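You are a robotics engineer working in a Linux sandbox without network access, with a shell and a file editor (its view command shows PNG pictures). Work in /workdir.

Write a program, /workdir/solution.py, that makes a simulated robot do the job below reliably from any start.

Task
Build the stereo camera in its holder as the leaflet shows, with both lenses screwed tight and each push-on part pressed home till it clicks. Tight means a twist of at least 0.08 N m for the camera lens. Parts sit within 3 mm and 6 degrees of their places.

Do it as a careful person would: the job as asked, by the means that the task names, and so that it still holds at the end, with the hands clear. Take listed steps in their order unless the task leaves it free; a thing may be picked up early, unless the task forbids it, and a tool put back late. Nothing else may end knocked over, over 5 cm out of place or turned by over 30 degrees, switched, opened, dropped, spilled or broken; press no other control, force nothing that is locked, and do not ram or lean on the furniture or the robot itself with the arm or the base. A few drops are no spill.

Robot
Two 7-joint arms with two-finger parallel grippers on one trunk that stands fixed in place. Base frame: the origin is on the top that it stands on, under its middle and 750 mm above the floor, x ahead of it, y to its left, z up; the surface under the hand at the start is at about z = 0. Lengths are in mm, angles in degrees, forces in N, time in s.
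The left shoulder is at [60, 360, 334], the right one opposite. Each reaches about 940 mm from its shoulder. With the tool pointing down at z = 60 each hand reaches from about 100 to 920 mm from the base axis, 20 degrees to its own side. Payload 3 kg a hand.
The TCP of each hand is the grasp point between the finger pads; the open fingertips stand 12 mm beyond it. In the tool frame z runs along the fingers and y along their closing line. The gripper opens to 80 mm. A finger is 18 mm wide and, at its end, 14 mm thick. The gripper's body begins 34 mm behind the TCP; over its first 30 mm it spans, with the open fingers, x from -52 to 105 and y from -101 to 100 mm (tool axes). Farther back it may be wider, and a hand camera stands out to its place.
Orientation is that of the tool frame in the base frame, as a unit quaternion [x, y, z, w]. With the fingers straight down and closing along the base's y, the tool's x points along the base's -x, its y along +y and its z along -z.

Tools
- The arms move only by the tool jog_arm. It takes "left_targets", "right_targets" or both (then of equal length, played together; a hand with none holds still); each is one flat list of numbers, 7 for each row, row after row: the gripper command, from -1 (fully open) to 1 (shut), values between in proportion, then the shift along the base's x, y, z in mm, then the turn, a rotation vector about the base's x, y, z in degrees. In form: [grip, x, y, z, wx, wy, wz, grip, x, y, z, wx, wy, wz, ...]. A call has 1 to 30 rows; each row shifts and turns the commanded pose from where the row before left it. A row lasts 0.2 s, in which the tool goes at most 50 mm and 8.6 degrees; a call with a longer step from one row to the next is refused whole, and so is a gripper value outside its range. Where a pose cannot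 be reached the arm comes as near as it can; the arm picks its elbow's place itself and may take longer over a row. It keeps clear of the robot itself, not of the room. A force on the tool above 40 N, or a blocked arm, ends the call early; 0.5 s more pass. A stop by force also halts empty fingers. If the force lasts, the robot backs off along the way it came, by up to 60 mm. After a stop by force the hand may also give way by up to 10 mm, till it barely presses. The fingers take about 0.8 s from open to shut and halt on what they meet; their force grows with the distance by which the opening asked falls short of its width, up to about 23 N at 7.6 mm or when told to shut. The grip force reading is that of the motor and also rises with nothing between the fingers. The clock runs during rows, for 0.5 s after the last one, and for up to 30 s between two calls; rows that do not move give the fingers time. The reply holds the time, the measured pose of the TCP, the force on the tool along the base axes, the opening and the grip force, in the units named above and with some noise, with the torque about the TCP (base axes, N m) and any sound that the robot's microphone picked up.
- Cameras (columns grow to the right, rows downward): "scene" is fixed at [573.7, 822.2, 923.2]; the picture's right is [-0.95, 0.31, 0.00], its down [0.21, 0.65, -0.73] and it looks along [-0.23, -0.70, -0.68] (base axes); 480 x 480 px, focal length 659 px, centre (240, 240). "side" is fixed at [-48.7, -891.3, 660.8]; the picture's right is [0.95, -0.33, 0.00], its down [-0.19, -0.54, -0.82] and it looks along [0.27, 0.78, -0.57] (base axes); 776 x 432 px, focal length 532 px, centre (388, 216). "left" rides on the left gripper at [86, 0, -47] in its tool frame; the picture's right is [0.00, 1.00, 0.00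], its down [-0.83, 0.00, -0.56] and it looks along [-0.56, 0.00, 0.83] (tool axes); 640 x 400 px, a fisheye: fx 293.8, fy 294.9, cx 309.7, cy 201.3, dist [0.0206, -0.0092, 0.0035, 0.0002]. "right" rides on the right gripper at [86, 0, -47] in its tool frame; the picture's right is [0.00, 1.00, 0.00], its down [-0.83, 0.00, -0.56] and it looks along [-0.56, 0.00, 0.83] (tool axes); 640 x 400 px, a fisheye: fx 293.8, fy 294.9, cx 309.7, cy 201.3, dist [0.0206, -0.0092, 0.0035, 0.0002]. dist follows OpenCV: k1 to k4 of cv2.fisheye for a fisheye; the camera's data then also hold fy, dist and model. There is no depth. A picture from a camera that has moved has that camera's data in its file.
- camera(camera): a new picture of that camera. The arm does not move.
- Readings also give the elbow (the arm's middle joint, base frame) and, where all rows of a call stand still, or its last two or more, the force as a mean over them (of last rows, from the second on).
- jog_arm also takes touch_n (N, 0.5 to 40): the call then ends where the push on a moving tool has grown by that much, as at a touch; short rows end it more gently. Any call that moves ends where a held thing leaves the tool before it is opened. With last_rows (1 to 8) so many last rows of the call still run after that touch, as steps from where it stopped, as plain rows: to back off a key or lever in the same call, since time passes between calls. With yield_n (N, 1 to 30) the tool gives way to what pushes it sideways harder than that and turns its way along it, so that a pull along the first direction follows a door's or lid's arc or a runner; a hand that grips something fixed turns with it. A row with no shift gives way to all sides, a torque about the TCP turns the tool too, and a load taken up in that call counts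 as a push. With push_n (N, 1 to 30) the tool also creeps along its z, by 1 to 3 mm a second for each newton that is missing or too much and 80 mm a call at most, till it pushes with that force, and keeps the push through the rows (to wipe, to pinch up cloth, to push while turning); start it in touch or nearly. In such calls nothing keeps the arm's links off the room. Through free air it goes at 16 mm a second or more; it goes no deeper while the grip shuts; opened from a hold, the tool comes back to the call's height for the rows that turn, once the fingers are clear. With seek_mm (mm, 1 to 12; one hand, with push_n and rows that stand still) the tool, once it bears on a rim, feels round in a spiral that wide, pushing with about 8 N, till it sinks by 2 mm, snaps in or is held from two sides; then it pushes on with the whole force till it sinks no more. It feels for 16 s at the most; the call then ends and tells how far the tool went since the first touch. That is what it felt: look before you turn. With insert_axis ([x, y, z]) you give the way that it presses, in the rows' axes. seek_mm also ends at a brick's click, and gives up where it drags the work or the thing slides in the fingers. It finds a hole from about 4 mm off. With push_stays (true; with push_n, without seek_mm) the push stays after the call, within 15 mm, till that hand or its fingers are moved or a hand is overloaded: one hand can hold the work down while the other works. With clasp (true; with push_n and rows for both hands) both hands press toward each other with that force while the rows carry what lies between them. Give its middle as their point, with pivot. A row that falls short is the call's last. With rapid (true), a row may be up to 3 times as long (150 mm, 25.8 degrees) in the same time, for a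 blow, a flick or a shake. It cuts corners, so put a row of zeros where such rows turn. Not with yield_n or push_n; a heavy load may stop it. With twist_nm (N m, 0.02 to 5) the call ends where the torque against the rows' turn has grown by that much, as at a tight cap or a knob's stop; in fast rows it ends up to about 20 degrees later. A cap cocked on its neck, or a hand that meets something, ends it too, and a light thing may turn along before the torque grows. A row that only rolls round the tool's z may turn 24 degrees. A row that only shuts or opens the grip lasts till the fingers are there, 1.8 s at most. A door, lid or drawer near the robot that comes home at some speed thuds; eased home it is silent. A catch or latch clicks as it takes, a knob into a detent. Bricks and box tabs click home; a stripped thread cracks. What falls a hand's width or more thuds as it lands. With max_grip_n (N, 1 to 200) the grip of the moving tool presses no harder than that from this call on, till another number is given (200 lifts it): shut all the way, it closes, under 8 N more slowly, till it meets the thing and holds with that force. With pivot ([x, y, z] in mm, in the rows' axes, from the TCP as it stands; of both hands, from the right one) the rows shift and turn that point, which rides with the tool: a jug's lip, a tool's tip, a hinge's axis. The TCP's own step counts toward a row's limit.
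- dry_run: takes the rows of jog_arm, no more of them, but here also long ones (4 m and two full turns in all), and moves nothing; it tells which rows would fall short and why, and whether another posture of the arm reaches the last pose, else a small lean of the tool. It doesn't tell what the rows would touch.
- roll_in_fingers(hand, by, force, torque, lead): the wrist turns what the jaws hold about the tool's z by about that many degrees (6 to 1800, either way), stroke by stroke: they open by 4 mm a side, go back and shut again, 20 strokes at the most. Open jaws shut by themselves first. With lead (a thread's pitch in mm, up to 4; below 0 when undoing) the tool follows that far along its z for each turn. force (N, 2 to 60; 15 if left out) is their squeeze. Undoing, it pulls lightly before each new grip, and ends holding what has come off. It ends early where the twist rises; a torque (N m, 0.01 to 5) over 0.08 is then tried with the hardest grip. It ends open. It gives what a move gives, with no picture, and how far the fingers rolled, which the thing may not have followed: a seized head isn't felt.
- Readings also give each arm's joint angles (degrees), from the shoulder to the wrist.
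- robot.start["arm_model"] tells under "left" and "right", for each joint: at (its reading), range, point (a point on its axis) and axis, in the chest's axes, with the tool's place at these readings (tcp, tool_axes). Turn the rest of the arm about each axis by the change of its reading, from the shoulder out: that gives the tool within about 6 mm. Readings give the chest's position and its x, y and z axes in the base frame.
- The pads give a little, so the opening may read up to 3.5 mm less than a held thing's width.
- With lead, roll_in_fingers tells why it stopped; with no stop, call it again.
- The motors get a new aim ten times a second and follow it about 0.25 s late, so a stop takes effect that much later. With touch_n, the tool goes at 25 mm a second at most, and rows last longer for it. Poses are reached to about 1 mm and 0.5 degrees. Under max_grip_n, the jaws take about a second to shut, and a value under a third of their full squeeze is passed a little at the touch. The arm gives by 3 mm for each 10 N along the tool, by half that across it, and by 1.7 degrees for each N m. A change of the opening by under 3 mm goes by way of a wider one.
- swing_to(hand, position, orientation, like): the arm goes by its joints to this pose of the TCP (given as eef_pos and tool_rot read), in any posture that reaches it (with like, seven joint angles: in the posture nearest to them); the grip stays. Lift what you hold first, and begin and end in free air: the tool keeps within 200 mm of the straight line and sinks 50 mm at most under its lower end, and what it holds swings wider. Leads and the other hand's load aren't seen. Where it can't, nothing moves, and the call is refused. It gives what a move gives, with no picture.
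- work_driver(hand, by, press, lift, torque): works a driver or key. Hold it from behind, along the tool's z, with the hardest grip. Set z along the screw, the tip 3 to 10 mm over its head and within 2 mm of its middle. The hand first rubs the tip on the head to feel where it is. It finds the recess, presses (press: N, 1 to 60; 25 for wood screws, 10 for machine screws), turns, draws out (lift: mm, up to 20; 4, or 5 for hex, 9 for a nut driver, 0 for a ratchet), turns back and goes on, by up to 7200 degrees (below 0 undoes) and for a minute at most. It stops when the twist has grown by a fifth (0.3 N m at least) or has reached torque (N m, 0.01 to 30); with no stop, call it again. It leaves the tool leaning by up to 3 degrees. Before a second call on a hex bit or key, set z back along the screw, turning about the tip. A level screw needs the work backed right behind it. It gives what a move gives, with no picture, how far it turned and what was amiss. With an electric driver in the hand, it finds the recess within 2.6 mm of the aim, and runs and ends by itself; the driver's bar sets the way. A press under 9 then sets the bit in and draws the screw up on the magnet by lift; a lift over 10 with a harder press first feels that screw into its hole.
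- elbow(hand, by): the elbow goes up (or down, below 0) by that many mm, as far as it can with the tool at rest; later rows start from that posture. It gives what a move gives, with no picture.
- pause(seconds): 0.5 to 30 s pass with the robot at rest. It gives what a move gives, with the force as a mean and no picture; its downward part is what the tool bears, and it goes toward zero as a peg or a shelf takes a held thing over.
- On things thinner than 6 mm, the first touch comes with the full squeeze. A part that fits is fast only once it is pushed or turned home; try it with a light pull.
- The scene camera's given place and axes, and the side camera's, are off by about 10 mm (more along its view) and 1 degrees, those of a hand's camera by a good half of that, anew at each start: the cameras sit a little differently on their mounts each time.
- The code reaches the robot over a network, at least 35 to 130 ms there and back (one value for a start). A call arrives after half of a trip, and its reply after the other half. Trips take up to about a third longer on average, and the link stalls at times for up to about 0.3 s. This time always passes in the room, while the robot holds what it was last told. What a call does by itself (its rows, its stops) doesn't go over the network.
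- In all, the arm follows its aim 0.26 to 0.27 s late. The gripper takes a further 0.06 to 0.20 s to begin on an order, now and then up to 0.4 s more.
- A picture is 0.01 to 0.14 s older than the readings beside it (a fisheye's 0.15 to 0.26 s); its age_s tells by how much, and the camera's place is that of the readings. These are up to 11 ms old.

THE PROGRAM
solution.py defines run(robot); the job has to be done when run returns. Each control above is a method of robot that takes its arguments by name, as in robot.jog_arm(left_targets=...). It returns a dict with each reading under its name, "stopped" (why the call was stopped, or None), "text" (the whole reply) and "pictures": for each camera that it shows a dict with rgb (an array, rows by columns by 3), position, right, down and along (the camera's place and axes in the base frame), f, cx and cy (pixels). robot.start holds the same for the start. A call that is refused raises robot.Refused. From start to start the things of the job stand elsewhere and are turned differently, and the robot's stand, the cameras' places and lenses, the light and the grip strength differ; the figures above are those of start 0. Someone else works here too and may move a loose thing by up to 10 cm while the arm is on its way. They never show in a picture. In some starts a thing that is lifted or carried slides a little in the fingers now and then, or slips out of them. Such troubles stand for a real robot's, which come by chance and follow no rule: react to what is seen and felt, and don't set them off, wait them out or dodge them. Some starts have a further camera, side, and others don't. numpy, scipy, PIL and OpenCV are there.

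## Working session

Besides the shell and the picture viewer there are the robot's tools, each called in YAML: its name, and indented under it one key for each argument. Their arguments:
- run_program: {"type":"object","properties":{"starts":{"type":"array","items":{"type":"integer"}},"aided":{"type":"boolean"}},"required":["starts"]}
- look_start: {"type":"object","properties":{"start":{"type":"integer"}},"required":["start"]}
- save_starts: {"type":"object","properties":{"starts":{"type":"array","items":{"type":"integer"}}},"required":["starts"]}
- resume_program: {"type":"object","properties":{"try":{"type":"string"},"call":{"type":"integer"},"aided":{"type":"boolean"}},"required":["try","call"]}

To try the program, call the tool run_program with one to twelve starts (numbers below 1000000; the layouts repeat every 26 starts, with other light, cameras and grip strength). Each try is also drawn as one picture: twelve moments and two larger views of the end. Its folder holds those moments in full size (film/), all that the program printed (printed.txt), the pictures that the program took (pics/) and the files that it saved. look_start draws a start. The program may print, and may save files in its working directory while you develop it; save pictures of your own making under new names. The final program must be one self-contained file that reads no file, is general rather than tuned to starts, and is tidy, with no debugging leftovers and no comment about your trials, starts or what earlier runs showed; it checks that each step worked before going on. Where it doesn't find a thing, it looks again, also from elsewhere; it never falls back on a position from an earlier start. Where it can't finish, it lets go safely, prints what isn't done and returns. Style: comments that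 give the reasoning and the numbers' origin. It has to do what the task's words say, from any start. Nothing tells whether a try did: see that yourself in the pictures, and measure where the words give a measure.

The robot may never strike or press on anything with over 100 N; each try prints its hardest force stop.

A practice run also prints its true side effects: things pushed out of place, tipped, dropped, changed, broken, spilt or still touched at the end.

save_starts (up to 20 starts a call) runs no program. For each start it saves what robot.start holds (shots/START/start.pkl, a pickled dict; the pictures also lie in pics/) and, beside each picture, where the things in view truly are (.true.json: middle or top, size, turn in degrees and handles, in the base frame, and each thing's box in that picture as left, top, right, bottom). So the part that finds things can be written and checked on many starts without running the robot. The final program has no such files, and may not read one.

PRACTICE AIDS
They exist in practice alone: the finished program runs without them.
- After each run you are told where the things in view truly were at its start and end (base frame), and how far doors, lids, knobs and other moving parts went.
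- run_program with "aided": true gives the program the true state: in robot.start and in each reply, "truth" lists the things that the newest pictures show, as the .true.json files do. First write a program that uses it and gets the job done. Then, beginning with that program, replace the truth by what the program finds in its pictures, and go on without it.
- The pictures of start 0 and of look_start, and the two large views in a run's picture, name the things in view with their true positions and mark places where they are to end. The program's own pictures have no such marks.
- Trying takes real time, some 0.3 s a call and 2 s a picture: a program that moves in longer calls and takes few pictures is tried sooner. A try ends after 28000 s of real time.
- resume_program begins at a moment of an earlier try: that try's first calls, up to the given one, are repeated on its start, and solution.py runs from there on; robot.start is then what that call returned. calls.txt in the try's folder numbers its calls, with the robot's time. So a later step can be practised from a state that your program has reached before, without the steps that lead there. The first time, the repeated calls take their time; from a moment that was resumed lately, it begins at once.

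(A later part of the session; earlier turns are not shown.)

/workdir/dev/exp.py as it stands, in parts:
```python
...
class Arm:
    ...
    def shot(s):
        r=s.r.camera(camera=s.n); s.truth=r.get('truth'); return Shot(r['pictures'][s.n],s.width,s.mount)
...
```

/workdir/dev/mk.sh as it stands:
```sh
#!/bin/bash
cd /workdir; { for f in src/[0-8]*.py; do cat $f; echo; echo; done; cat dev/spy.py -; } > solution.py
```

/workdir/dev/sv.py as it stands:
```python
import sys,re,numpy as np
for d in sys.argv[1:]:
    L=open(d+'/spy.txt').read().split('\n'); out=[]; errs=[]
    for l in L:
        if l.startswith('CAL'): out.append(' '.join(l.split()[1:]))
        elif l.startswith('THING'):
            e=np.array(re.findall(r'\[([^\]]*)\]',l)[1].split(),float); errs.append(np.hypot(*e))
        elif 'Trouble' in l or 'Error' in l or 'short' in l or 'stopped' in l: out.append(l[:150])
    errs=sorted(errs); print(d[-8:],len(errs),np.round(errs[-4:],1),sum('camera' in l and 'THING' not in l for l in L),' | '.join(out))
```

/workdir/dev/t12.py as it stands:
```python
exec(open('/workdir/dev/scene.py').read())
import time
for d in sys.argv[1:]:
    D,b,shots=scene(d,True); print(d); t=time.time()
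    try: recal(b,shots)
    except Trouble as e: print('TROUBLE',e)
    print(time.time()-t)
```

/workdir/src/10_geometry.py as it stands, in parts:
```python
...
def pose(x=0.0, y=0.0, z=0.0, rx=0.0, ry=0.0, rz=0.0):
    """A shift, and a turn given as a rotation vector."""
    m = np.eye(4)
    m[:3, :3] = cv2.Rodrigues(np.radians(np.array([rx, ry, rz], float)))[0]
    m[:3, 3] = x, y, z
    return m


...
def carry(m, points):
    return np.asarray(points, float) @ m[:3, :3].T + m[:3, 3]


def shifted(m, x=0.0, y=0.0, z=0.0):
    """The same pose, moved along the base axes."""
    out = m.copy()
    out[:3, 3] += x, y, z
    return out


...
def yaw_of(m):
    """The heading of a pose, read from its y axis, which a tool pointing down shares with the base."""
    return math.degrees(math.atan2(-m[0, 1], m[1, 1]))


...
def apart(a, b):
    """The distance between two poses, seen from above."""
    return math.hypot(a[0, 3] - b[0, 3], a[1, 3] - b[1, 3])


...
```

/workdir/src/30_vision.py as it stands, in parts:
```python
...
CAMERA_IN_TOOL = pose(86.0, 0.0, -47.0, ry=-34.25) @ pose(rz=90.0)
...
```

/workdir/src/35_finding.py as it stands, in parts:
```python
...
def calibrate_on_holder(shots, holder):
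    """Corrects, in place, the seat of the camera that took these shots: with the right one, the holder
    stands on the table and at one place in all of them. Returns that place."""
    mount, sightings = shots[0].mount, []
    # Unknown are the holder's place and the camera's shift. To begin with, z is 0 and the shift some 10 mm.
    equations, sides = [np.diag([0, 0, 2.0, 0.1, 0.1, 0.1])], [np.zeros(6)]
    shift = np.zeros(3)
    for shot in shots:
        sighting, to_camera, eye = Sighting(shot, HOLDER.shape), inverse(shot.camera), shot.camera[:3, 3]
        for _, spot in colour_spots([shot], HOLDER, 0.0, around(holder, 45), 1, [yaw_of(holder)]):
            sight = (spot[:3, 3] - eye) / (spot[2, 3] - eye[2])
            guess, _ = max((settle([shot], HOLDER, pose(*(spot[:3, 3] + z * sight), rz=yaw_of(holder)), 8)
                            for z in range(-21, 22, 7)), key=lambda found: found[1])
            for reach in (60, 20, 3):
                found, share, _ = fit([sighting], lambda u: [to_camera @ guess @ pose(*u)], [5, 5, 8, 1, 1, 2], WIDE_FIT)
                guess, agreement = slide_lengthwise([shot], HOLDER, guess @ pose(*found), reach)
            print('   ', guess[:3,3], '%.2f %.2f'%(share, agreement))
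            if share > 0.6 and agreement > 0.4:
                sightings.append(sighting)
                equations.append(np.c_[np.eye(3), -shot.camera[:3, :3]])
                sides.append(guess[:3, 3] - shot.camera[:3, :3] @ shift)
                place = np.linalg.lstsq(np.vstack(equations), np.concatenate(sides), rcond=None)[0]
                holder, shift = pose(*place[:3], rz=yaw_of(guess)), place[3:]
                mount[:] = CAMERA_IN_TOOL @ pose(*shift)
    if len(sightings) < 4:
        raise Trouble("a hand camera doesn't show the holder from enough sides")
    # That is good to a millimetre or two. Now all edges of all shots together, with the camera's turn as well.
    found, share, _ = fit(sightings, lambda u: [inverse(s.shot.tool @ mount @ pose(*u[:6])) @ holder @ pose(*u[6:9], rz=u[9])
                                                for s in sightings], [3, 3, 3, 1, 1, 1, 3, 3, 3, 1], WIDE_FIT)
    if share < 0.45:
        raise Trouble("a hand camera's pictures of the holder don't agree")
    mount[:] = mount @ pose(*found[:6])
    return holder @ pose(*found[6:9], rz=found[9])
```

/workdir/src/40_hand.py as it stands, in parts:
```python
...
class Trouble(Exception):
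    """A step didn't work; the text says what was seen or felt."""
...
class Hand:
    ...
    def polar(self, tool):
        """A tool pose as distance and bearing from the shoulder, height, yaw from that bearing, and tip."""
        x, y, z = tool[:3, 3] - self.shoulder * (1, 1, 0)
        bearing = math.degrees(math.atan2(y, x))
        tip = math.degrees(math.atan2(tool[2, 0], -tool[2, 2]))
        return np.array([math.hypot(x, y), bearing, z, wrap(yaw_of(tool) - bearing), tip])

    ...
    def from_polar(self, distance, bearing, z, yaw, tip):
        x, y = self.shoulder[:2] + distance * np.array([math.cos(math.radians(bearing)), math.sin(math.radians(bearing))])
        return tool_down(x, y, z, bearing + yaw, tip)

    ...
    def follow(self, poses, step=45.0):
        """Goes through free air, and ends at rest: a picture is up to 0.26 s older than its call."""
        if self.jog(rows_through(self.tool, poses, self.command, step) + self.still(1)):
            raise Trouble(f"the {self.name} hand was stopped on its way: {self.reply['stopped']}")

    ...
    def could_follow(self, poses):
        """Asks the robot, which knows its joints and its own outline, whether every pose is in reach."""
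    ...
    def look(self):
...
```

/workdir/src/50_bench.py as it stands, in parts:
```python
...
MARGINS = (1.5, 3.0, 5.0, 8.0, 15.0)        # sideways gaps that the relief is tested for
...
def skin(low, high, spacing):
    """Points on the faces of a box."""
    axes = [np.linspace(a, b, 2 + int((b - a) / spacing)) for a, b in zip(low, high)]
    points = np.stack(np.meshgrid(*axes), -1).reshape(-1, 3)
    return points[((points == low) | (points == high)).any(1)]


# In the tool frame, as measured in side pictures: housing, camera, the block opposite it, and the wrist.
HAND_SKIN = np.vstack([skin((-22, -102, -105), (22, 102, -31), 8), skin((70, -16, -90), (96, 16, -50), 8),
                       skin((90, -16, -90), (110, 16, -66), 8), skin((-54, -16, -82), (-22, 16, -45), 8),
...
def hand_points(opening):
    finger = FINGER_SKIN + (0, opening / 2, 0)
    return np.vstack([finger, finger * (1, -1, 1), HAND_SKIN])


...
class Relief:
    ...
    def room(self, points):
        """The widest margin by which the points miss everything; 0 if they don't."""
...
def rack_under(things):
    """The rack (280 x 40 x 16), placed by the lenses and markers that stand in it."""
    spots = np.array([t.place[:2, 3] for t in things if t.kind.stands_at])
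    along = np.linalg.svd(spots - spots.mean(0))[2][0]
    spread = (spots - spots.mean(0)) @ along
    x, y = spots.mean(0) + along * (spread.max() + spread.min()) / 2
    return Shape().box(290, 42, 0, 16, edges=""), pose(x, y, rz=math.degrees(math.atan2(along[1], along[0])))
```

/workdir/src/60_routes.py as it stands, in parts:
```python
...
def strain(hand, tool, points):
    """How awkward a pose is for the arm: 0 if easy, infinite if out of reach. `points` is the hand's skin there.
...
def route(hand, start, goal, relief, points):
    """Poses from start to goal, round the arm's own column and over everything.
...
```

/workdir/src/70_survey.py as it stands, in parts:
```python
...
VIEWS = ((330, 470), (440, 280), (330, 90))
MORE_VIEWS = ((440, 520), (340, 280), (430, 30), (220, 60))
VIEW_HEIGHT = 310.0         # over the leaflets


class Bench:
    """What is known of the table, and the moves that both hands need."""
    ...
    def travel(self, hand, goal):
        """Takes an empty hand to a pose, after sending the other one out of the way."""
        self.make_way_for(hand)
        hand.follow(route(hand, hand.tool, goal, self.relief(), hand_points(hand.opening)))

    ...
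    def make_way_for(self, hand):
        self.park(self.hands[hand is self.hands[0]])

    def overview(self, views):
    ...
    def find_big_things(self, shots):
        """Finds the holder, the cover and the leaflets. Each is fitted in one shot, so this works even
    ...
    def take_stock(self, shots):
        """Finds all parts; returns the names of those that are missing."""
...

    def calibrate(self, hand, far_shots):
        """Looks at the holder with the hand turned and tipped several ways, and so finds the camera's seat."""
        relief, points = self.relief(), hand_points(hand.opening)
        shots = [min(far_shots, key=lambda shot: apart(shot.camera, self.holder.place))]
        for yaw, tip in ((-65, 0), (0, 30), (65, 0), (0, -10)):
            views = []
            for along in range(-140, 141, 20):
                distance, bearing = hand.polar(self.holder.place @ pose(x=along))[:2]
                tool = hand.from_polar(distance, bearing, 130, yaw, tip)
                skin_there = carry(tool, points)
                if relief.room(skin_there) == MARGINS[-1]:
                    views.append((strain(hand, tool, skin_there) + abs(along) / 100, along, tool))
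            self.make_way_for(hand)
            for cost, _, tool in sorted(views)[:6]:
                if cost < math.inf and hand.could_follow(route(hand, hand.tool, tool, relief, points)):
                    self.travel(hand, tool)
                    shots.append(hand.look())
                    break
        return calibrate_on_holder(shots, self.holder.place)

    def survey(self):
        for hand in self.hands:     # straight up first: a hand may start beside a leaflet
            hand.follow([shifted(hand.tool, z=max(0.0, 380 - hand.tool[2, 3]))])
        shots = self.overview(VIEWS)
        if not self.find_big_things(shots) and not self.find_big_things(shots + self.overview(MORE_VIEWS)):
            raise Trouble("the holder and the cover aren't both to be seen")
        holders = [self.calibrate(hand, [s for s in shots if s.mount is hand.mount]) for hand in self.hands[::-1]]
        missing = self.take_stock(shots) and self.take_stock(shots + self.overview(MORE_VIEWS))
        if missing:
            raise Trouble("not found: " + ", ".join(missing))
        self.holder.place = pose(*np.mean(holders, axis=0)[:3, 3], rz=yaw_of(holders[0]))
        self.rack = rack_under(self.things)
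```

```bash
cd /workdir && python - <<'EOF'
p='src/35_finding.py'; s=open(p).read()
s=s.replace("""            print('   ', guess[:3,3], '%.2f %.2f'%(share, agreement))\n""","").replace("for reach in (60, 20, 3):","for reach in (60, 8):")
s=s.replace('''    if share < 0.45:
        raise Trouble("a hand camera's pictures of the holder don't agree")''','''    if share < 0.6 or abs(holder[2, 3] + found[8]) > 2.5:
        raise Trouble("a hand camera's pictures of the holder don't agree")''')
open(p,'w').write(s)
p='src/70_survey.py'; s=open(p).read()
a=s.index("    def calibrate(self"); 
s=s[:a]+'''    def calibrate(self, hand, far_shots):
        """Looks at the holder with the hand turned and tipped several ways, and so finds the camera's seat.
        Returns the holder's place."""
        relief, points = self.relief(), hand_points(hand.opening)
        shots = [min(far_shots, key=lambda shot: apart(shot.camera, self.holder.place))]
        self.make_way_for(hand)
        for angles in CALIBRATION_ANGLES:
            for yaw, tip in angles:
                views = []
                for along in range(-140, 141, 20):
                    distance, bearing = hand.polar(self.holder.place @ pose(x=along))[:2]
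                    tool = hand.from_polar(distance, bearing, 130, yaw, tip)
                    skin_there = carry(tool, points)
                    if relief.room(skin_there) == MARGINS[-1]:
                        views.append((strain(hand, tool, skin_there) + abs(along) / 100, along, tool))
                for cost, _, tool in sorted(views)[:6]:
                    if cost < math.inf and hand.could_follow(route(hand, hand.tool, tool, relief, points)):
                        self.travel(hand, tool)
                        shots.append(hand.look())
                        break
            holder = calibrate_on_holder(shots, self.holder.place)
            if holder is not None:
                return holder
        raise Trouble(f"the {hand.name} camera's pictures of the holder don't agree")

    def survey(self):
        for hand in self.hands:     # straight up first: a hand may start beside a leaflet
            hand.follow([shifted(hand.tool, z=max(0.0, 380 - hand.tool[2, 3]))])
        shots = self.overview(VIEWS)
        if not self.find_big_things(shots) and not self.find_big_things(shots + self.overview(MORE_VIEWS)):
            raise Trouble("the holder and the cover aren't both to be seen")
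        holders = [self.calibrate(hand, [s for s in shots if s.mount is hand.mount]) for hand in self.hands[::-1]]
        if apart(*holders) > 3:
            raise Trouble("the two hands see the holder at different places")
        missing = self.take_stock(shots) and self.take_stock(shots + self.overview(MORE_VIEWS))
        if missing:
            raise Trouble("not found: " + ", ".join(missing))
        self.holder.place = pose(*np.mean(holders, axis=0)[:2, 3], rz=yaw_of(holders[0]))
        self.rack = rack_under(self.things)
'''
s=s.replace('''VIEW_HEIGHT = 310.0         # over the leaflets
''','''VIEW_HEIGHT = 310.0         # over the leaflets
# Yaw and tip of the close views that calibrate a camera; the second set is added if the first isn't enough.
CALIBRATION_ANGLES = (((-65, 0), (0, 30), (65, 0), (0, -10)), ((-40, 25), (40, 25), (85, 15), (-85, 15)))
''')
open(p,'w').write(s)
p='src/35_finding.py'; s=open(p).read()
s=s.replace('''        raise Trouble("a hand camera doesn't show the holder from enough sides")''','''        return None''')
s=s.replace('''        raise Trouble("a hand camera's pictures of the holder don't agree")''','''        return None''')
s=s.replace('''stands on the table and at one place in all of them. Returns that place."""
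    mount, sightings = shots[0].mount, []''','''stands on the table and at one place in all of them. Returns that place, or None if there is none."""
    mount, sightings = shots[0].mount, []
    mount[:] = CAMERA_IN_TOOL''')
open(p,'w').write(s)
p='src/50_bench.py'; s=open(p).read()
s=s.replace("skin((-22, -102, -105), (22, 102, -31), 8)","skin((-22, -102, -105), (22, 102, -33.5), 8)")
open(p,'w').write(s)
EOF
python dev/t12.py runs/024_start87 && dev/mk.sh < dev/run_survey.py
```

```text
runs/024_start87
CAL left 5 [ 249.83 -109.91   -0.63] -89.76 [ 4.86  0.8  10.6 ] [ 0.06 -0.95 -0.16]
CAL right 5 [ 249.8  -109.98   -0.05] -90.04 [ 6.68 -1.06 -6.81] [-0.98 -0.3   0.1 ]
24.671624183654785
```

run_program:
  starts: [79,81,82,83,84,85,86,89,90,91,92,93]
  aided: true

```text
start 79: the program ran to its end; ended at 92 s after 42 calls; force stops 0; side effects: none; picture: runs/025_start79/film.png
truly, at the start (base frame, mm): heat sink middle [135.0, 547.0, 7.0], turned -96.0 degrees; image sensor middle [259.0, 432.0, 6.0], turned -91.0 degrees; lens mount middle [372.0, 424.0, 9.0], turned -93.0 degrees; image sensor middle [325.0, 544.0, 6.0], turned -84.0 degrees; lens mount middle [355.0, 482.0, 9.0], turned -83.0 degrees; tracking marker middle [422.0, -100.0, 25.0], turned -90.0 degrees; tracking marker middle [422.0, -136.0, 25.0], turned -90.0 degrees; tracking marker middle [422.0, -172.0, 25.0], turned -90.0 degrees; tracking marker middle [422.0, -208.0, 25.0], turned -90.0 degrees; processor module middle [181.0, 400.0, 10.0], turned -126.0 degrees; pattern projector middle [233.0, 587.0, 17.0], turned -67.0 degrees; camera lens middle [422.0, 15.0, 29.0], turned -90.0 degrees; camera lens middle [422.0, -45.0, 29.0], turned -90.0 degrees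; camera cover middle [350.0, 237.0, 22.0], turned -91.0 degrees; lens hood middle [157.0, 53.0, 15.0], turned -87.0 degrees; work lamp middle [154.0, -29.0, 9.0], turned -86.0 degrees
truly, at the end (base frame, mm): heat sink middle [135.0, 547.0, 7.0], turned -96.0 degrees; image sensor middle [259.0, 432.0, 6.0], turned -91.0 degrees; lens mount middle [372.0, 424.0, 9.0], turned -93.0 degrees; image sensor middle [325.0, 544.0, 6.0], turned -84.0 degrees; lens mount middle [355.0, 482.0, 9.0], turned -83.0 degrees; tracking marker middle [422.0, -100.0, 25.0], turned -90.0 degrees; tracking marker middle [422.0, -136.0, 25.0], turned -90.0 degrees; tracking marker middle [422.0, -172.0, 25.0], turned -90.0 degrees; tracking marker middle [422.0, -208.0, 25.0], turned -90.0 degrees; processor module middle [181.0, 400.0, 10.0], turned -126.0 degrees; pattern projector middle [233.0, 587.0, 17.0], turned -67.0 degrees; camera lens middle [422.0, 15.0, 29.0], turned -90.0 degrees; camera lens middle [422.0, -45.0, 29.0], turned -90.0 degrees; camera cover middle [350.0, 237.0, 22.0], turned -91.0 degrees; lens hood middle [157.0, 53.0, 15.0], turned -87.0 degrees; work lamp middle [154.0, -29.0, 9.0], turned -86.0 degrees

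start 81: the program ran to its end; ended at 95 s after 42 calls; force stops 0; side effects: none; picture: runs/025_start81/film.png
truly, at the start (base frame, mm): heat sink middle [140.0, 227.0, 7.0], turned -69.0 degrees; image sensor middle [251.0, 126.0, 6.0], turned -114.0 degrees; lens mount middle [365.0, 120.0, 9.0], turned -68.0 degrees; image sensor middle [279.0, 252.0, 6.0], turned -83.0 degrees; lens mount middle [359.0, 219.0, 9.0], turned -118.0 degrees; tracking marker middle [439.0, -335.0, 25.0], turned -90.0 degrees; tracking marker middle [439.0, -371.0, 25.0], turned -90.0 degrees; tracking marker middle [439.0, -407.0, 25.0], turned -90.0 degrees; tracking marker middle [439.0, -443.0, 25.0], turned -90.0 degrees; processor module middle [127.0, 134.0, 10.0], turned -64.0 degrees; pattern projector middle [240.0, 197.0, 17.0], turned -56.0 degrees; camera lens middle [440.0, -220.0, 29.0], turned -90.0 degrees; camera lens middle [440.0, -280.0, 29.0], turned -90.0 degrees; camera cover middle [363.0, -91.0, 22.0], turned -92.0 degrees; lens hood middle [346.0, -293.0, 15.0], turned -68.0 degrees; work lamp middle [112.0, -242.0, 9.0], turned -69.0 degrees
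truly, at the end (base frame, mm): heat sink middle [140.0, 227.0, 7.0], turned -69.0 degrees; image sensor middle [251.0, 126.0, 6.0], turned -114.0 degrees; lens mount middle [365.0, 120.0, 9.0], turned -68.0 degrees; image sensor middle [279.0, 252.0, 6.0], turned -83.0 degrees; lens mount middle [359.0, 219.0, 9.0], turned -118.0 degrees; tracking marker middle [439.0, -335.0, 25.0], turned -90.0 degrees; tracking marker middle [439.0, -371.0, 25.0], turned -90.0 degrees; tracking marker middle [439.0, -407.0, 25.0], turned -90.0 degrees; tracking marker middle [439.0, -443.0, 25.0], turned -90.0 degrees; processor module middle [127.0, 134.0, 10.0], turned -64.0 degrees; pattern projector middle [240.0, 197.0, 17.0], turned -56.0 degrees; camera lens middle [440.0, -220.0, 29.0], turned -90.0 degrees; camera lens middle [440.0, -280.0, 29.0], turned -90.0 degrees; camera cover middle [363.0, -91.0, 22.0], turned -92.0 degrees; lens hood middle [346.0, -293.0, 15.0], turned -68.0 degrees; work lamp middle [112.0, -242.0, 9.0], turned -69.0 degrees

start 82: the program ran to its end; ended at 92 s after 44 calls; force stops 0; side effects: none; picture: runs/025_start82/film.png
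truly, at the start (base frame, mm): heat sink middle [54.0, 102.0, 7.0], turned -93.0 degrees; image sensor middle [258.0, 58.0, 6.0], turned -95.0 degrees; lens mount middle [373.0, 105.0, 9.0], turned -96.0 degrees; image sensor middle [123.0, 172.0, 6.0], turned -120.0 degrees; lens mount middle [347.0, 192.0, 9.0], turned -105.0 degrees; tracking marker middle [324.0, -464.0, 25.0], turned -95.0 degrees; tracking marker middle [321.0, -500.0, 25.0], turned -95.0 degrees; tracking marker middle [318.0, -535.0, 25.0], turned -95.0 degrees; tracking marker middle [314.0, -571.0, 25.0], turned -95.0 degrees; processor module middle [137.0, 82.0, 10.0], turned -111.0 degrees; pattern projector middle [33.0, 211.0, 17.0], turned -66.0 degrees; camera lens middle [334.0, -349.0, 29.0], turned -95.0 degrees; camera lens middle [329.0, -409.0, 29.0], turned -95.0 degrees; camera cover middle [340.0, -129.0, 22.0], turned -75.0 degrees; lens hood middle [237.0, -391.0, 15.0], turned -86.0 degrees; work lamp middle [156.0, -432.0, 9.0], turned -108.0 degrees
truly, at the end (base frame, mm): heat sink middle [54.0, 102.0, 7.0], turned -93.0 degrees; image sensor middle [258.0, 58.0, 6.0], turned -95.0 degrees; lens mount middle [373.0, 105.0, 9.0], turned -96.0 degrees; image sensor middle [123.0, 172.0, 6.0], turned -120.0 degrees; lens mount middle [347.0, 192.0, 9.0], turned -105.0 degrees; tracking marker middle [324.0, -464.0, 25.0], turned -95.0 degrees; tracking marker middle [321.0, -500.0, 25.0], turned -95.0 degrees; tracking marker middle [318.0, -535.0, 25.0], turned -95.0 degrees; tracking marker middle [314.0, -571.0, 25.0], turned -95.0 degrees; processor module middle [137.0, 82.0, 10.0], turned -111.0 degrees; pattern projector middle [33.0, 211.0, 17.0], turned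 -66.0 degrees; camera lens middle [334.0, -349.0, 29.0], turned -95.0 degrees; camera lens middle [329.0, -409.0, 29.0], turned -95.0 degrees; camera cover middle [340.0, -129.0, 22.0], turned -75.0 degrees; lens hood middle [237.0, -391.0, 15.0], turned -86.0 degrees; work lamp middle [156.0, -432.0, 9.0], turned -108.0 degrees

start 83: the program ran to its end; ended at 91 s after 42 calls; force stops 0; side effects: none; picture: runs/025_start83/film.png
truly, at the start (base frame, mm): heat sink middle [149.0, 206.0, 7.0], turned -113.0 degrees; image sensor middle [309.0, 119.0, 6.0], turned -101.0 degrees; lens mount middle [402.0, 142.0, 9.0], turned -113.0 degrees; image sensor middle [258.0, 228.0, 6.0], turned -111.0 degrees; lens mount middle [353.0, 217.0, 9.0], turned -97.0 degrees; tracking marker middle [381.0, -450.0, 25.0], turned -85.0 degrees; tracking marker middle [385.0, -485.0, 25.0], turned -85.0 degrees; tracking marker middle [388.0, -521.0, 25.0], turned -85.0 degrees; tracking marker middle [391.0, -557.0, 25.0], turned -85.0 degrees; processor module middle [170.0, 84.0, 10.0], turned -125.0 degrees; pattern projector middle [194.0, 298.0, 17.0], turned -98.0 degrees; camera lens middle [371.0, -335.0, 29.0], turned -85.0 degrees; camera lens middle [377.0, -395.0, 29.0], turned -85.0 degrees; camera cover middle [415.0, -51.0, 22.0], turned -79.0 degrees; lens hood middle [292.0, -336.0, 15.0], turned -110.0 degrees; work lamp middle [134.0, -260.0, 9.0], turned -113.0 degrees
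truly, at the end (base frame, mm): heat sink middle [149.0, 206.0, 7.0], turned -113.0 degrees; image sensor middle [309.0, 119.0, 6.0], turned -101.0 degrees; lens mount middle [402.0, 142.0, 9.0], turned -113.0 degrees; image sensor middle [258.0, 228.0, 6.0], turned -111.0 degrees; lens mount middle [353.0, 217.0, 9.0], turned -97.0 degrees; tracking marker middle [381.0, -450.0, 25.0], turned -85.0 degrees; tracking marker middle [385.0, -485.0, 25.0], turned -85.0 degrees; tracking marker middle [388.0, -521.0, 25.0], turned -85.0 degrees; tracking marker middle [391.0, -557.0, 25.0], turned -85.0 degrees; processor module middle [170.0, 84.0, 10.0], turned -125.0 degrees; pattern projector middle [194.0, 298.0, 17.0], turned -98.0 degrees; camera lens middle [371.0, -335.0, 29.0], turned -85.0 degrees; camera lens middle [377.0, -395.0, 29.0], turned -85.0 degrees; camera cover middle [415.0, -51.0, 22.0], turned -79.0 degrees; lens hood middle [292.0, -336.0, 15.0], turned -110.0 degrees; work lamp middle [134.0, -260.0, 9.0], turned -113.0 degrees

start 84: the program ran to its end; ended at 89 s after 41 calls; force stops 0; side effects: none; picture: runs/025_start84/film.png
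truly, at the start (base frame, mm): heat sink middle [232.0, 332.0, 7.0], turned -70.0 degrees; image sensor middle [294.0, 216.0, 6.0], turned -96.0 degrees; lens mount middle [358.0, 232.0, 9.0], turned -80.0 degrees; image sensor middle [296.0, 281.0, 6.0], turned -81.0 degrees; lens mount middle [352.0, 361.0, 9.0], turned -93.0 degrees; tracking marker middle [365.0, -309.0, 25.0], turned -91.0 degrees; tracking marker middle [364.0, -345.0, 25.0], turned -91.0 degrees; tracking marker middle [364.0, -381.0, 25.0], turned -91.0 degrees; tracking marker middle [363.0, -417.0, 25.0], turned -91.0 degrees; processor module middle [225.0, 213.0, 10.0], turned -110.0 degrees; pattern projector middle [238.0, 383.0, 17.0], turned -62.0 degrees; camera lens middle [367.0, -194.0, 29.0], turned -91.0 degrees; camera lens middle [366.0, -254.0, 29.0], turned -91.0 degrees; camera cover middle [353.0, 16.0, 22.0], turned -95.0 degrees; lens hood middle [265.0, -239.0, 15.0], turned -101.0 degrees; work lamp middle [165.0, -233.0, 9.0], turned -57.0 degrees
truly, at the end (base frame, mm): heat sink middle [232.0, 332.0, 7.0], turned -70.0 degrees; image sensor middle [294.0, 216.0, 6.0], turned -96.0 degrees; lens mount middle [358.0, 232.0, 9.0], turned -80.0 degrees; image sensor middle [296.0, 281.0, 6.0], turned -81.0 degrees; lens mount middle [352.0, 361.0, 9.0], turned -93.0 degrees; tracking marker middle [365.0, -309.0, 25.0], turned -91.0 degrees; tracking marker middle [364.0, -345.0, 25.0], turned -91.0 degrees; tracking marker middle [364.0, -381.0, 25.0], turned -91.0 degrees; tracking marker middle [363.0, -417.0, 25.0], turned -91.0 degrees; processor module middle [225.0, 213.0, 10.0], turned -110.0 degrees; pattern projector middle [238.0, 383.0, 17.0],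 turned -62.0 degrees; camera lens middle [367.0, -194.0, 29.0], turned -91.0 degrees; camera lens middle [366.0, -254.0, 29.0], turned -91.0 degrees; camera cover middle [353.0, 16.0, 22.0], turned -95.0 degrees; lens hood middle [265.0, -239.0, 15.0], turned -101.0 degrees; work lamp middle [165.0, -233.0, 9.0], turned -57.0 degrees

start 85: the program ran to its end; ended at 153 s after 58 calls; force stops 0; side effects: none; picture: runs/025_start85/film.png
truly, at the start (base frame, mm): heat sink middle [89.0, 213.0, 7.0], turned -82.0 degrees; image sensor middle [300.0, 213.0, 6.0], turned -106.0 degrees; lens mount middle [368.0, 235.0, 9.0], turned -62.0 degrees; image sensor middle [275.0, 352.0, 6.0], turned -91.0 degrees; lens mount middle [419.0, 338.0, 9.0], turned -62.0 degrees; tracking marker middle [370.0, -305.0, 25.0], turned -90.0 degrees; tracking marker middle [370.0, -341.0, 25.0], turned -90.0 degrees; tracking marker middle [370.0, -377.0, 25.0], turned -90.0 degrees; tracking marker middle [370.0, -413.0, 25.0], turned -90.0 degrees; processor module middle [85.0, 125.0, 10.0], turned -58.0 degrees; pattern projector middle [257.0, 404.0, 17.0], turned -95.0 degrees; camera lens middle [371.0, -190.0, 29.0], turned -90.0 degrees; camera lens middle [371.0, -250.0, 29.0], turned -90.0 degrees; camera cover middle [369.0, 34.0, 22.0], turned -91.0 degrees; lens hood middle [276.0, -257.0, 15.0], turned -107.0 degrees; work lamp middle [89.0, -147.0, 9.0], turned -72.0 degrees
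truly, at the end (base frame, mm): heat sink middle [89.0, 213.0, 7.0], turned -82.0 degrees; image sensor middle [300.0, 213.0, 6.0], turned -106.0 degrees; lens mount middle [368.0, 235.0, 9.0], turned -62.0 degrees; image sensor middle [275.0, 352.0, 6.0], turned -91.0 degrees; lens mount middle [419.0, 338.0, 9.0], turned -62.0 degrees; tracking marker middle [370.0, -305.0, 25.0], turned -90.0 degrees; tracking marker middle [370.0, -341.0, 25.0], turned -90.0 degrees; tracking marker middle [370.0, -377.0, 25.0], turned -90.0 degrees; tracking marker middle [370.0, -413.0, 25.0], turned -90.0 degrees; processor module middle [85.0, 125.0, 10.0], turned -58.0 degrees; pattern projector middle [257.0, 404.0, 17.0], turned -95.0 degrees; camera lens middle [371.0, -190.0, 29.0], turned -90.0 degrees; camera lens middle [371.0, -250.0, 29.0], turned -90.0 degrees; camera cover middle [369.0, 34.0, 22.0], turned -91.0 degrees; lens hood middle [276.0, -257.0, 15.0], turned -107.0 degrees; work lamp middle [89.0, -147.0, 9.0], turned -72.0 degrees

start 86: the program ran to its end; ended at 91 s after 42 calls; force stops 0; side effects: none; picture: runs/025_start86/film.png
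truly, at the start (base frame, mm): heat sink middle [158.0, 256.0, 7.0], turned -114.0 degrees; image sensor middle [323.0, 146.0, 6.0], turned -100.0 degrees; lens mount middle [439.0, 165.0, 9.0], turned -94.0 degrees; image sensor middle [333.0, 212.0, 6.0], turned -55.0 degrees; lens mount middle [369.0, 284.0, 9.0], turned -56.0 degrees; tracking marker middle [385.0, -395.0, 25.0], turned -84.0 degrees; tracking marker middle [389.0, -431.0, 25.0], turned -84.0 degrees; tracking marker middle [393.0, -467.0, 25.0], turned -84.0 degrees; tracking marker middle [397.0, -503.0, 25.0], turned -84.0 degrees; processor module middle [85.0, 134.0, 10.0], turned -82.0 degrees; pattern projector middle [77.0, 218.0, 17.0], turned -67.0 degrees; camera lens middle [372.0, -281.0, 29.0], turned -84.0 degrees; camera lens middle [379.0, -341.0, 29.0], turned -84.0 degrees; camera cover middle [418.0, -41.0, 22.0], turned -82.0 degrees; lens hood middle [268.0, -305.0, 15.0], turned -89.0 degrees; work lamp middle [339.0, -161.0, 9.0], turned -103.0 degrees
truly, at the end (base frame, mm): heat sink middle [158.0, 256.0, 7.0], turned -114.0 degrees; image sensor middle [323.0, 146.0, 6.0], turned -100.0 degrees; lens mount middle [439.0, 165.0, 9.0], turned -94.0 degrees; image sensor middle [333.0, 212.0, 6.0], turned -55.0 degrees; lens mount middle [369.0, 284.0, 9.0], turned -56.0 degrees; tracking marker middle [385.0, -395.0, 25.0], turned -84.0 degrees; tracking marker middle [389.0, -431.0, 25.0], turned -84.0 degrees; tracking marker middle [393.0, -467.0, 25.0], turned -84.0 degrees; tracking marker middle [397.0, -503.0, 25.0], turned -84.0 degrees; processor module middle [85.0, 134.0, 10.0], turned -82.0 degrees; pattern projector middle [77.0, 218.0, 17.0],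 turned -67.0 degrees; camera lens middle [372.0, -281.0, 29.0], turned -84.0 degrees; camera lens middle [379.0, -341.0, 29.0], turned -84.0 degrees; camera cover middle [418.0, -41.0, 22.0], turned -82.0 degrees; lens hood middle [268.0, -305.0, 15.0], turned -89.0 degrees; work lamp middle [339.0, -161.0, 9.0], turned -103.0 degrees

start 89: the program ran to its end; ended at 93 s after 42 calls; force stops 0; side effects: none; picture: runs/025_start89/film.png
truly, at the start (base frame, mm): heat sink middle [80.0, 200.0, 7.0], turned -52.0 degrees; image sensor middle [180.0, 97.0, 6.0], turned -109.0 degrees; lens mount middle [371.0, 127.0, 9.0], turned -83.0 degrees; image sensor middle [297.0, 223.0, 6.0], turned -67.0 degrees; lens mount middle [366.0, 189.0, 9.0], turned -75.0 degrees; tracking marker middle [432.0, -410.0, 25.0], turned -83.0 degrees; tracking marker middle [436.0, -446.0, 25.0], turned -83.0 degrees; tracking marker middle [440.0, -482.0, 25.0], turned -83.0 degrees; tracking marker middle [445.0, -518.0, 25.0], turned -83.0 degrees; processor module middle [209.0, 171.0, 10.0], turned -57.0 degrees; pattern projector middle [276.0, 332.0, 17.0], turned -75.0 degrees; camera lens middle [418.0, -296.0, 29.0], turned -83.0 degrees; camera lens middle [425.0, -356.0, 29.0], turned -83.0 degrees; camera cover middle [354.0, -67.0, 22.0], turned -85.0 degrees; lens hood middle [347.0, -341.0, 15.0], turned -65.0 degrees; work lamp middle [209.0, -320.0, 9.0], turned -76.0 degrees
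truly, at the end (base frame, mm): heat sink middle [80.0, 200.0, 7.0], turned -52.0 degrees; image sensor middle [180.0, 97.0, 6.0], turned -109.0 degrees; lens mount middle [371.0, 127.0, 9.0], turned -83.0 degrees; image sensor middle [297.0, 223.0, 6.0], turned -67.0 degrees; lens mount middle [366.0, 189.0, 9.0], turned -75.0 degrees; tracking marker middle [432.0, -410.0, 25.0], turned -83.0 degrees; tracking marker middle [436.0, -446.0, 25.0], turned -83.0 degrees; tracking marker middle [440.0, -482.0, 25.0], turned -83.0 degrees; tracking marker middle [445.0, -518.0, 25.0], turned -83.0 degrees; processor module middle [209.0, 171.0, 10.0], turned -57.0 degrees; pattern projector middle [276.0, 332.0, 17.0], turned -75.0 degrees; camera lens middle [418.0, -296.0, 29.0], turned -83.0 degrees; camera lens middle [425.0, -356.0, 29.0], turned -83.0 degrees; camera cover middle [354.0, -67.0, 22.0], turned -85.0 degrees; lens hood middle [347.0, -341.0, 15.0], turned -65.0 degrees; work lamp middle [209.0, -320.0, 9.0], turned -76.0 degrees

start 90: the program ran to its end; ended at 93 s after 42 calls; force stops 0; side effects: none; picture: runs/025_start90/film.png
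truly, at the start (base frame, mm): heat sink middle [174.0, 531.0, 7.0], turned -56.0 degrees; image sensor middle [271.0, 430.0, 6.0], turned -98.0 degrees; lens mount middle [360.0, 440.0, 9.0], turned -87.0 degrees; image sensor middle [258.0, 519.0, 6.0], turned -66.0 degrees; lens mount middle [350.0, 545.0, 9.0], turned -89.0 degrees; tracking marker middle [424.0, -101.0, 25.0], turned -75.0 degrees; tracking marker middle [434.0, -136.0, 25.0], turned -75.0 degrees; tracking marker middle [443.0, -170.0, 25.0], turned -75.0 degrees; tracking marker middle [453.0, -205.0, 25.0], turned -75.0 degrees; processor module middle [176.0, 406.0, 10.0], turned -93.0 degrees; pattern projector middle [188.0, 473.0, 17.0], turned -68.0 degrees; camera lens middle [394.0, 10.0, 29.0], turned -75.0 degrees; camera lens middle [409.0, -48.0, 29.0], turned -75.0 degrees; camera cover middle [372.0, 249.0, 22.0], turned -90.0 degrees; lens hood middle [282.0, -31.0, 15.0], turned -103.0 degrees; work lamp middle [81.0, 49.0, 9.0], turned -121.0 degrees
truly, at the end (base frame, mm): heat sink middle [174.0, 531.0, 7.0], turned -56.0 degrees; image sensor middle [271.0, 430.0, 6.0], turned -98.0 degrees; lens mount middle [360.0, 440.0, 9.0], turned -87.0 degrees; image sensor middle [258.0, 519.0, 6.0], turned -66.0 degrees; lens mount middle [350.0, 545.0, 9.0], turned -89.0 degrees; tracking marker middle [424.0, -101.0, 25.0], turned -75.0 degrees; tracking marker middle [434.0, -136.0, 25.0], turned -75.0 degrees; tracking marker middle [443.0, -170.0, 25.0], turned -75.0 degrees; tracking marker middle [453.0, -205.0, 25.0], turned -75.0 degrees; processor module middle [176.0, 406.0, 10.0], turned -93.0 degrees; pattern projector middle [188.0, 473.0, 17.0], turned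 -68.0 degrees; camera lens middle [394.0, 10.0, 29.0], turned -75.0 degrees; camera lens middle [409.0, -48.0, 29.0], turned -75.0 degrees; camera cover middle [372.0, 249.0, 22.0], turned -90.0 degrees; lens hood middle [282.0, -31.0, 15.0], turned -103.0 degrees; work lamp middle [81.0, 49.0, 9.0], turned -121.0 degrees

start 91: the program ran to its end; ended at 160 s after 59 calls; force stops 0; side effects: none; picture: runs/025_start91/film.png
truly, at the start (base frame, mm): heat sink middle [68.0, 192.0, 7.0], turned -112.0 degrees; image sensor middle [253.0, 88.0, 6.0], turned -74.0 degrees; lens mount middle [335.0, 73.0, 9.0], turned -98.0 degrees; image sensor middle [225.0, 157.0, 6.0], turned -94.0 degrees; lens mount middle [301.0, 171.0, 9.0], turned -101.0 degrees; tracking marker middle [365.0, -477.0, 25.0], turned -103.0 degrees; tracking marker middle [357.0, -512.0, 25.0], turned -103.0 degrees; tracking marker middle [349.0, -547.0, 25.0], turned -103.0 degrees; tracking marker middle [341.0, -582.0, 25.0], turned -103.0 degrees; processor module middle [133.0, 85.0, 10.0], turned -59.0 degrees; pattern projector middle [147.0, 231.0, 17.0], turned -89.0 degrees; camera lens middle [392.0, -365.0, 29.0], turned -103.0 degrees; camera lens middle [378.0, -423.0, 29.0], turned -103.0 degrees; camera cover middle [298.0, -103.0, 22.0], turned -91.0 degrees; lens hood middle [226.0, -397.0, 15.0], turned -63.0 degrees; work lamp middle [282.0, -313.0, 9.0], turned -79.0 degrees
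truly, at the end (base frame, mm): heat sink middle [68.0, 192.0, 7.0], turned -112.0 degrees; image sensor middle [253.0, 88.0, 6.0], turned -74.0 degrees; lens mount middle [335.0, 73.0, 9.0], turned -98.0 degrees; image sensor middle [225.0, 157.0, 6.0], turned -94.0 degrees; lens mount middle [301.0, 171.0, 9.0], turned -101.0 degrees; tracking marker middle [365.0, -477.0, 25.0], turned -103.0 degrees; tracking marker middle [357.0, -512.0, 25.0], turned -103.0 degrees; tracking marker middle [349.0, -547.0, 25.0], turned -103.0 degrees; tracking marker middle [341.0, -582.0, 25.0], turned -103.0 degrees; processor module middle [133.0, 85.0, 10.0], turned -59.0 degrees; pattern projector middle [147.0, 231.0, 17.0], turned -89.0 degrees; camera lens middle [392.0, -365.0, 29.0], turned -103.0 degrees; camera lens middle [378.0, -423.0, 29.0], turned -103.0 degrees; camera cover middle [298.0, -103.0, 22.0], turned -91.0 degrees; lens hood middle [226.0, -397.0, 15.0], turned -63.0 degrees; work lamp middle [282.0, -313.0, 9.0], turned -79.0 degrees

start 92: the program ran to its end; ended at 89 s after 41 calls; force stops 0; side effects: none; picture: runs/025_start92/film.png
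truly, at the start (base frame, mm): heat sink middle [226.0, 334.0, 7.0], turned -81.0 degrees; image sensor middle [243.0, 198.0, 6.0], turned -78.0 degrees; lens mount middle [368.0, 226.0, 9.0], turned -79.0 degrees; image sensor middle [244.0, 266.0, 6.0], turned -70.0 degrees; lens mount middle [379.0, 345.0, 9.0], turned -89.0 degrees; tracking marker middle [387.0, -325.0, 25.0], turned -104.0 degrees; tracking marker middle [379.0, -360.0, 25.0], turned -104.0 degrees; tracking marker middle [370.0, -395.0, 25.0], turned -104.0 degrees; tracking marker middle [362.0, -430.0, 25.0], turned -104.0 degrees; processor module middle [163.0, 226.0, 10.0], turned -108.0 degrees; pattern projector middle [337.0, 400.0, 17.0], turned -115.0 degrees; camera lens middle [414.0, -213.0, 29.0], turned -104.0 degrees; camera lens middle [400.0, -271.0, 29.0], turned -104.0 degrees; camera cover middle [376.0, 36.0, 22.0], turned -91.0 degrees; lens hood middle [280.0, -252.0, 15.0], turned -101.0 degrees; work lamp middle [161.0, -235.0, 9.0], turned -104.0 degrees
truly, at the end (base frame, mm): heat sink middle [226.0, 334.0, 7.0], turned -81.0 degrees; image sensor middle [243.0, 198.0, 6.0], turned -78.0 degrees; lens mount middle [368.0, 226.0, 9.0], turned -79.0 degrees; image sensor middle [244.0, 266.0, 6.0], turned -70.0 degrees; lens mount middle [379.0, 345.0, 9.0], turned -89.0 degrees; tracking marker middle [387.0, -325.0, 25.0], turned -104.0 degrees; tracking marker middle [379.0, -360.0, 25.0], turned -104.0 degrees; tracking marker middle [370.0, -395.0, 25.0], turned -104.0 degrees; tracking marker middle [362.0, -430.0, 25.0], turned -104.0 degrees; processor module middle [163.0, 226.0, 10.0], turned -108.0 degrees; pattern projector middle [337.0, 400.0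, 17.0], turned -115.0 degrees; camera lens middle [414.0, -213.0, 29.0], turned -104.0 degrees; camera lens middle [400.0, -271.0, 29.0], turned -104.0 degrees; camera cover middle [376.0, 36.0, 22.0], turned -91.0 degrees; lens hood middle [280.0, -252.0, 15.0], turned -101.0 degrees; work lamp middle [161.0, -235.0, 9.0], turned -104.0 degrees

start 93: the program ran to its end; ended at 93 s after 42 calls; force stops 0; side effects: none; picture: runs/025_start93/film.png
truly, at the start (base frame, mm): heat sink middle [216.0, 221.0, 7.0], turned -89.0 degrees; image sensor middle [174.0, 100.0, 6.0], turned -91.0 degrees; lens mount middle [385.0, 121.0, 9.0], turned -87.0 degrees; image sensor middle [276.0, 261.0, 6.0], turned -123.0 degrees; lens mount middle [400.0, 234.0, 9.0], turned -91.0 degrees; tracking marker middle [406.0, -408.0, 25.0], turned -71.0 degrees; tracking marker middle [418.0, -442.0, 25.0], turned -71.0 degrees; tracking marker middle [430.0, -476.0, 25.0], turned -71.0 degrees; tracking marker middle [442.0, -510.0, 25.0], turned -71.0 degrees; processor module middle [90.0, 38.0, 10.0], turned -77.0 degrees; pattern projector middle [107.0, 234.0, 17.0], turned -93.0 degrees; camera lens middle [368.0, -299.0, 29.0], turned -71.0 degrees; camera lens middle [388.0, -356.0, 29.0], turned -71.0 degrees; camera cover middle [352.0, -53.0, 22.0], turned -90.0 degrees; lens hood middle [264.0, -359.0, 15.0], turned -88.0 degrees; work lamp middle [150.0, -243.0, 9.0], turned -95.0 degrees
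truly, at the end (base frame, mm): heat sink middle [216.0, 221.0, 7.0], turned -89.0 degrees; image sensor middle [174.0, 100.0, 6.0], turned -91.0 degrees; lens mount middle [385.0, 121.0, 9.0], turned -87.0 degrees; image sensor middle [276.0, 261.0, 6.0], turned -123.0 degrees; lens mount middle [400.0, 234.0, 9.0], turned -91.0 degrees; tracking marker middle [406.0, -408.0, 25.0], turned -71.0 degrees; tracking marker middle [418.0, -442.0, 25.0], turned -71.0 degrees; tracking marker middle [430.0, -476.0, 25.0], turned -71.0 degrees; tracking marker middle [442.0, -510.0, 25.0], turned -71.0 degrees; processor module middle [90.0, 38.0, 10.0], turned -77.0 degrees; pattern projector middle [107.0, 234.0, 17.0], turned -93.0 degrees; camera lens middle [368.0, -299.0, 29.0], turned -71.0 degrees; camera lens middle [388.0, -356.0, 29.0], turned -71.0 degrees; camera cover middle [352.0, -53.0, 22.0], turned -90.0 degrees; lens hood middle [264.0, -359.0, 15.0], turned -88.0 degrees; work lamp middle [150.0, -243.0, 9.0], turned -95.0 degrees
```

```bash
cd /workdir && python dev/sv.py runs/025_*; grep -h THING runs/025_start85/spy.txt runs/025_start91/spy.txt | cut -c1-90
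```

```text
_start79 18 [  0.7   1.  139.6 140. ] 14 right [249.71 189.87 0.23] -90.12 [-3.17 -0.81 12.36] [ 0.3 -0.94 0.02] | left [249.41 190.34 0.05] -89.95 [ 0.21 -0.67 0.51] [-0.21 -0.11 -0.53]
_start81 18 [  1.4   1.5 140.  140. ] 14 right [ 249.95 -109.68 0.47] -90.02 [-2.36 -5.96 1.69] [-0.25 0.83 0.19] | left [ 249.5 -109.81 -0.25] -89.90 [-0.21 -0.65 1.41] [-0.11 0.29 -0.51]
_start82 18 [  1.4   1.6  73.5 111.4] 14 right [ 199.52 -160.01 -0.09] -90.01 [-1.77 0.59 9.56] [-0.64 0.43 0.27] | 34 dry left 8 left hand would fall short: row 4, 5, 6, 7, 8 (row 4: the arm would meet the other arm; short by 0.0 mm and 4.0 degrees; another posture | 35 dry left 8 left hand would fall short: row 5, 6, 7 (row 5: the arm would meet the other arm; short by 2.0 mm and 6.0 degrees; another posture of th | left [ 199.69 -159.91 0.08] -89.84 [-0.69 7.02 3.87] [-0.62 0.09 -0.42]
_start83 18 [  1.1   1.1 131.9 140. ] 14 right [ 249.56 -109.79 -0.47] -90.00 [-1.88 -1.44 1.88] [ 0.08 -0.32 -0.26] | left [ 249.87 -109.85 -0.77] -89.93 [3.94 0.34 3.19] [0.02 0.15 0.07]
_start84 18 [  1.7   2.1  60.9 108.6] 14 right [249.59 -10.1 -0.43] -89.99 [-2.54 -1.15 -3.89] [ 0.56 -0.15 -0.4 ] | left [249.2 -9.89 0.38] -89.75 [-6.83 -3.47 -1.72] [ 0.07 0.11 -0.18]
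_start85 18 [ 1.1  1.4 75.5 79.1] 22 right [249.85 -9.7 -0.02] -90.23 [ 5.52 -5.38 -3.54] [-0.17 0.25 0.39] | left [249.67 -10.06 -0.94] -90.00 [ 3.07 -0.04 -3.12] [-0.11 -0.28 0.2 ]
_start86 18 [  1.6   1.6 101.7 140. ] 14 right [249.53 -59.57 0.18] -90.13 [-2.93 3.12 3.54] [ 0.17 -0.03 -0.26] | left [249.44 -59.77 -0.02] -90.08 [-2.65 -5.27 -0.98] [-0.34 -0.28 0.1 ]
_start89 18 [  0.7   0.8  97.2 113.4] 14 right [ 249.91 -109.77 0.47] -90.01 [-6.01 3.84 9.02] [-0.12 0.14 -0.13] | left [ 249.78 -110.22 -0.3 ] -89.92 [-0.74 1.16 -5.74] [ 0.1 0.26 -0.06]
_start90 18 [  0.9   1.   79.1 140. ] 14 right [249.78 189.99 -0.27] -90.02 [ 5.36 -4.65 -3.41] [-0.14 0.3 -0.72] | left [249.87 190.1 0.4 ] -89.99 [ 2.05 -2.81 -1.23] [-0.02 0.06 0.32]
_start91 18 [  1.3   1.4 133.6 140. ] 22 right [ 199.72 -159.86 -0.13] -90.01 [ 2.64 -3.35 -2.34] [-0.08 0.27 -0.13] | left [ 199.67 -159.81 -0.79] -89.98 [ 2. 1.27 -3.31] [0.17 0.25 0.03]
_start92 18 [ 1.3  1.5 53.2 70. ] 14 right [249.75 -10.05 0.33] -90.12 [ 1.36 -0.61 -8.28] [-0.92 0.22 0.08] | left [249.67 -10.06 -0.29] -89.85 [-3.89 -0.29 5.61] [-0.47 0.8 0.09]
_start93 18 [  1.    1.4 116.1 140. ] 14 right [ 250.1 -109.88 -0.07] -90.07 [ 0.26 3.02 -0.33] [-0.37 0.23 0.16] | left [ 249.88 -110.2 -0.16] -89.90 [ 2.68 -5.37 -4.19] [-0.05 0.59 -0.36]
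THING camera cover [368.4   33.84] -91 [-0.6  -0.16]
THING processor module [ 85.24 125.18] -58 [0.24 0.18]
THING image sensor [299.35 212.43] -107 [-0.65 -0.57]
THING image sensor [274.43 351.85] -91 [-0.57 -0.15]
THING pattern projector [256.37 404.04] 0 [-0.63  0.04]
THING lens hood [ 290.13 -331.2 ] -0 [ 14.13 -74.2 ]
THING lens hood [ 275.21 -257.17] -0 [-0.79 -0.17]
THING heat sink [ 88.68 212.71] 0 [-0.32 -0.29]
THING lens mount [417.83 338.76] -62 [-1.17  0.76]
THING lens mount [367.03 234.78] -62 [-0.97 -0.22]
THING camera lens [ 370.15 -250.67] 0 [-0.85 -0.67]
THING camera lens [ 370.95 -190.94] 0 [-0.05 -0.94]
THING work lamp [  88.77 -146.15] -0 [-0.23  0.85]
THING work lamp [ 146.33 -201.47] -0 [ 57.33 -54.47]
THING tracking marker [ 369.45 -413.45] 0 [-0.55 -0.45]
THING tracking marker [ 369.52 -377.71] 0 [-0.48 -0.71]
THING tracking marker [ 370.2  -341.48] 0 [ 0.2  -0.48]
THING tracking marker [ 370.41 -305.7 ] 0 [ 0.41 -0.7 ]
THING camera cover [ 297.   -103.32] -91 [-1.   -0.32]
THING processor module [132.25  84.67] -59 [-0.75 -0.33]
THING image sensor [223.93 156.27] -94 [-1.07 -0.73]
THING image sensor [252.41  87.81] -74 [-0.59 -0.19]
THING pattern projector [145.83 230.17] 0 [-1.17 -0.83]
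THING lens hood [ 251.84 -528.07] -0 [  25.84 -131.07]
THING lens hood [ 226.19 -397.62] -0 [ 0.19 -0.62]
THING heat sink [ 67.88 191.47] 0 [-0.12 -0.53]
THING lens mount [334.6   72.24] -98 [-0.4  -0.76]
THING lens mount [299.92 171.  ] -101 [-1.08 -0.  ]
THING camera lens [ 377.78 -423.7 ] 0 [-0.22 -0.7 ]
THING camera lens [ 391.49 -365.  ] -0 [-0.51  0.  ]
THING work lamp [  83.55 -481.8 ] -0 [99 99]
THING work lamp [ 281.36 -313.83] -0 [-0.64 -0.83]
THING tracking marker [ 340.64 -582.29] 0 [-0.36 -0.29]
THING tracking marker [ 348.4  -547.55] 0 [-0.6  -0.55]
THING tracking marker [ 356.86 -512.32] 0 [-0.14 -0.32]
THING tracking marker [ 365.19 -477.2 ] 0 [ 0.19 -0.2 ]
```

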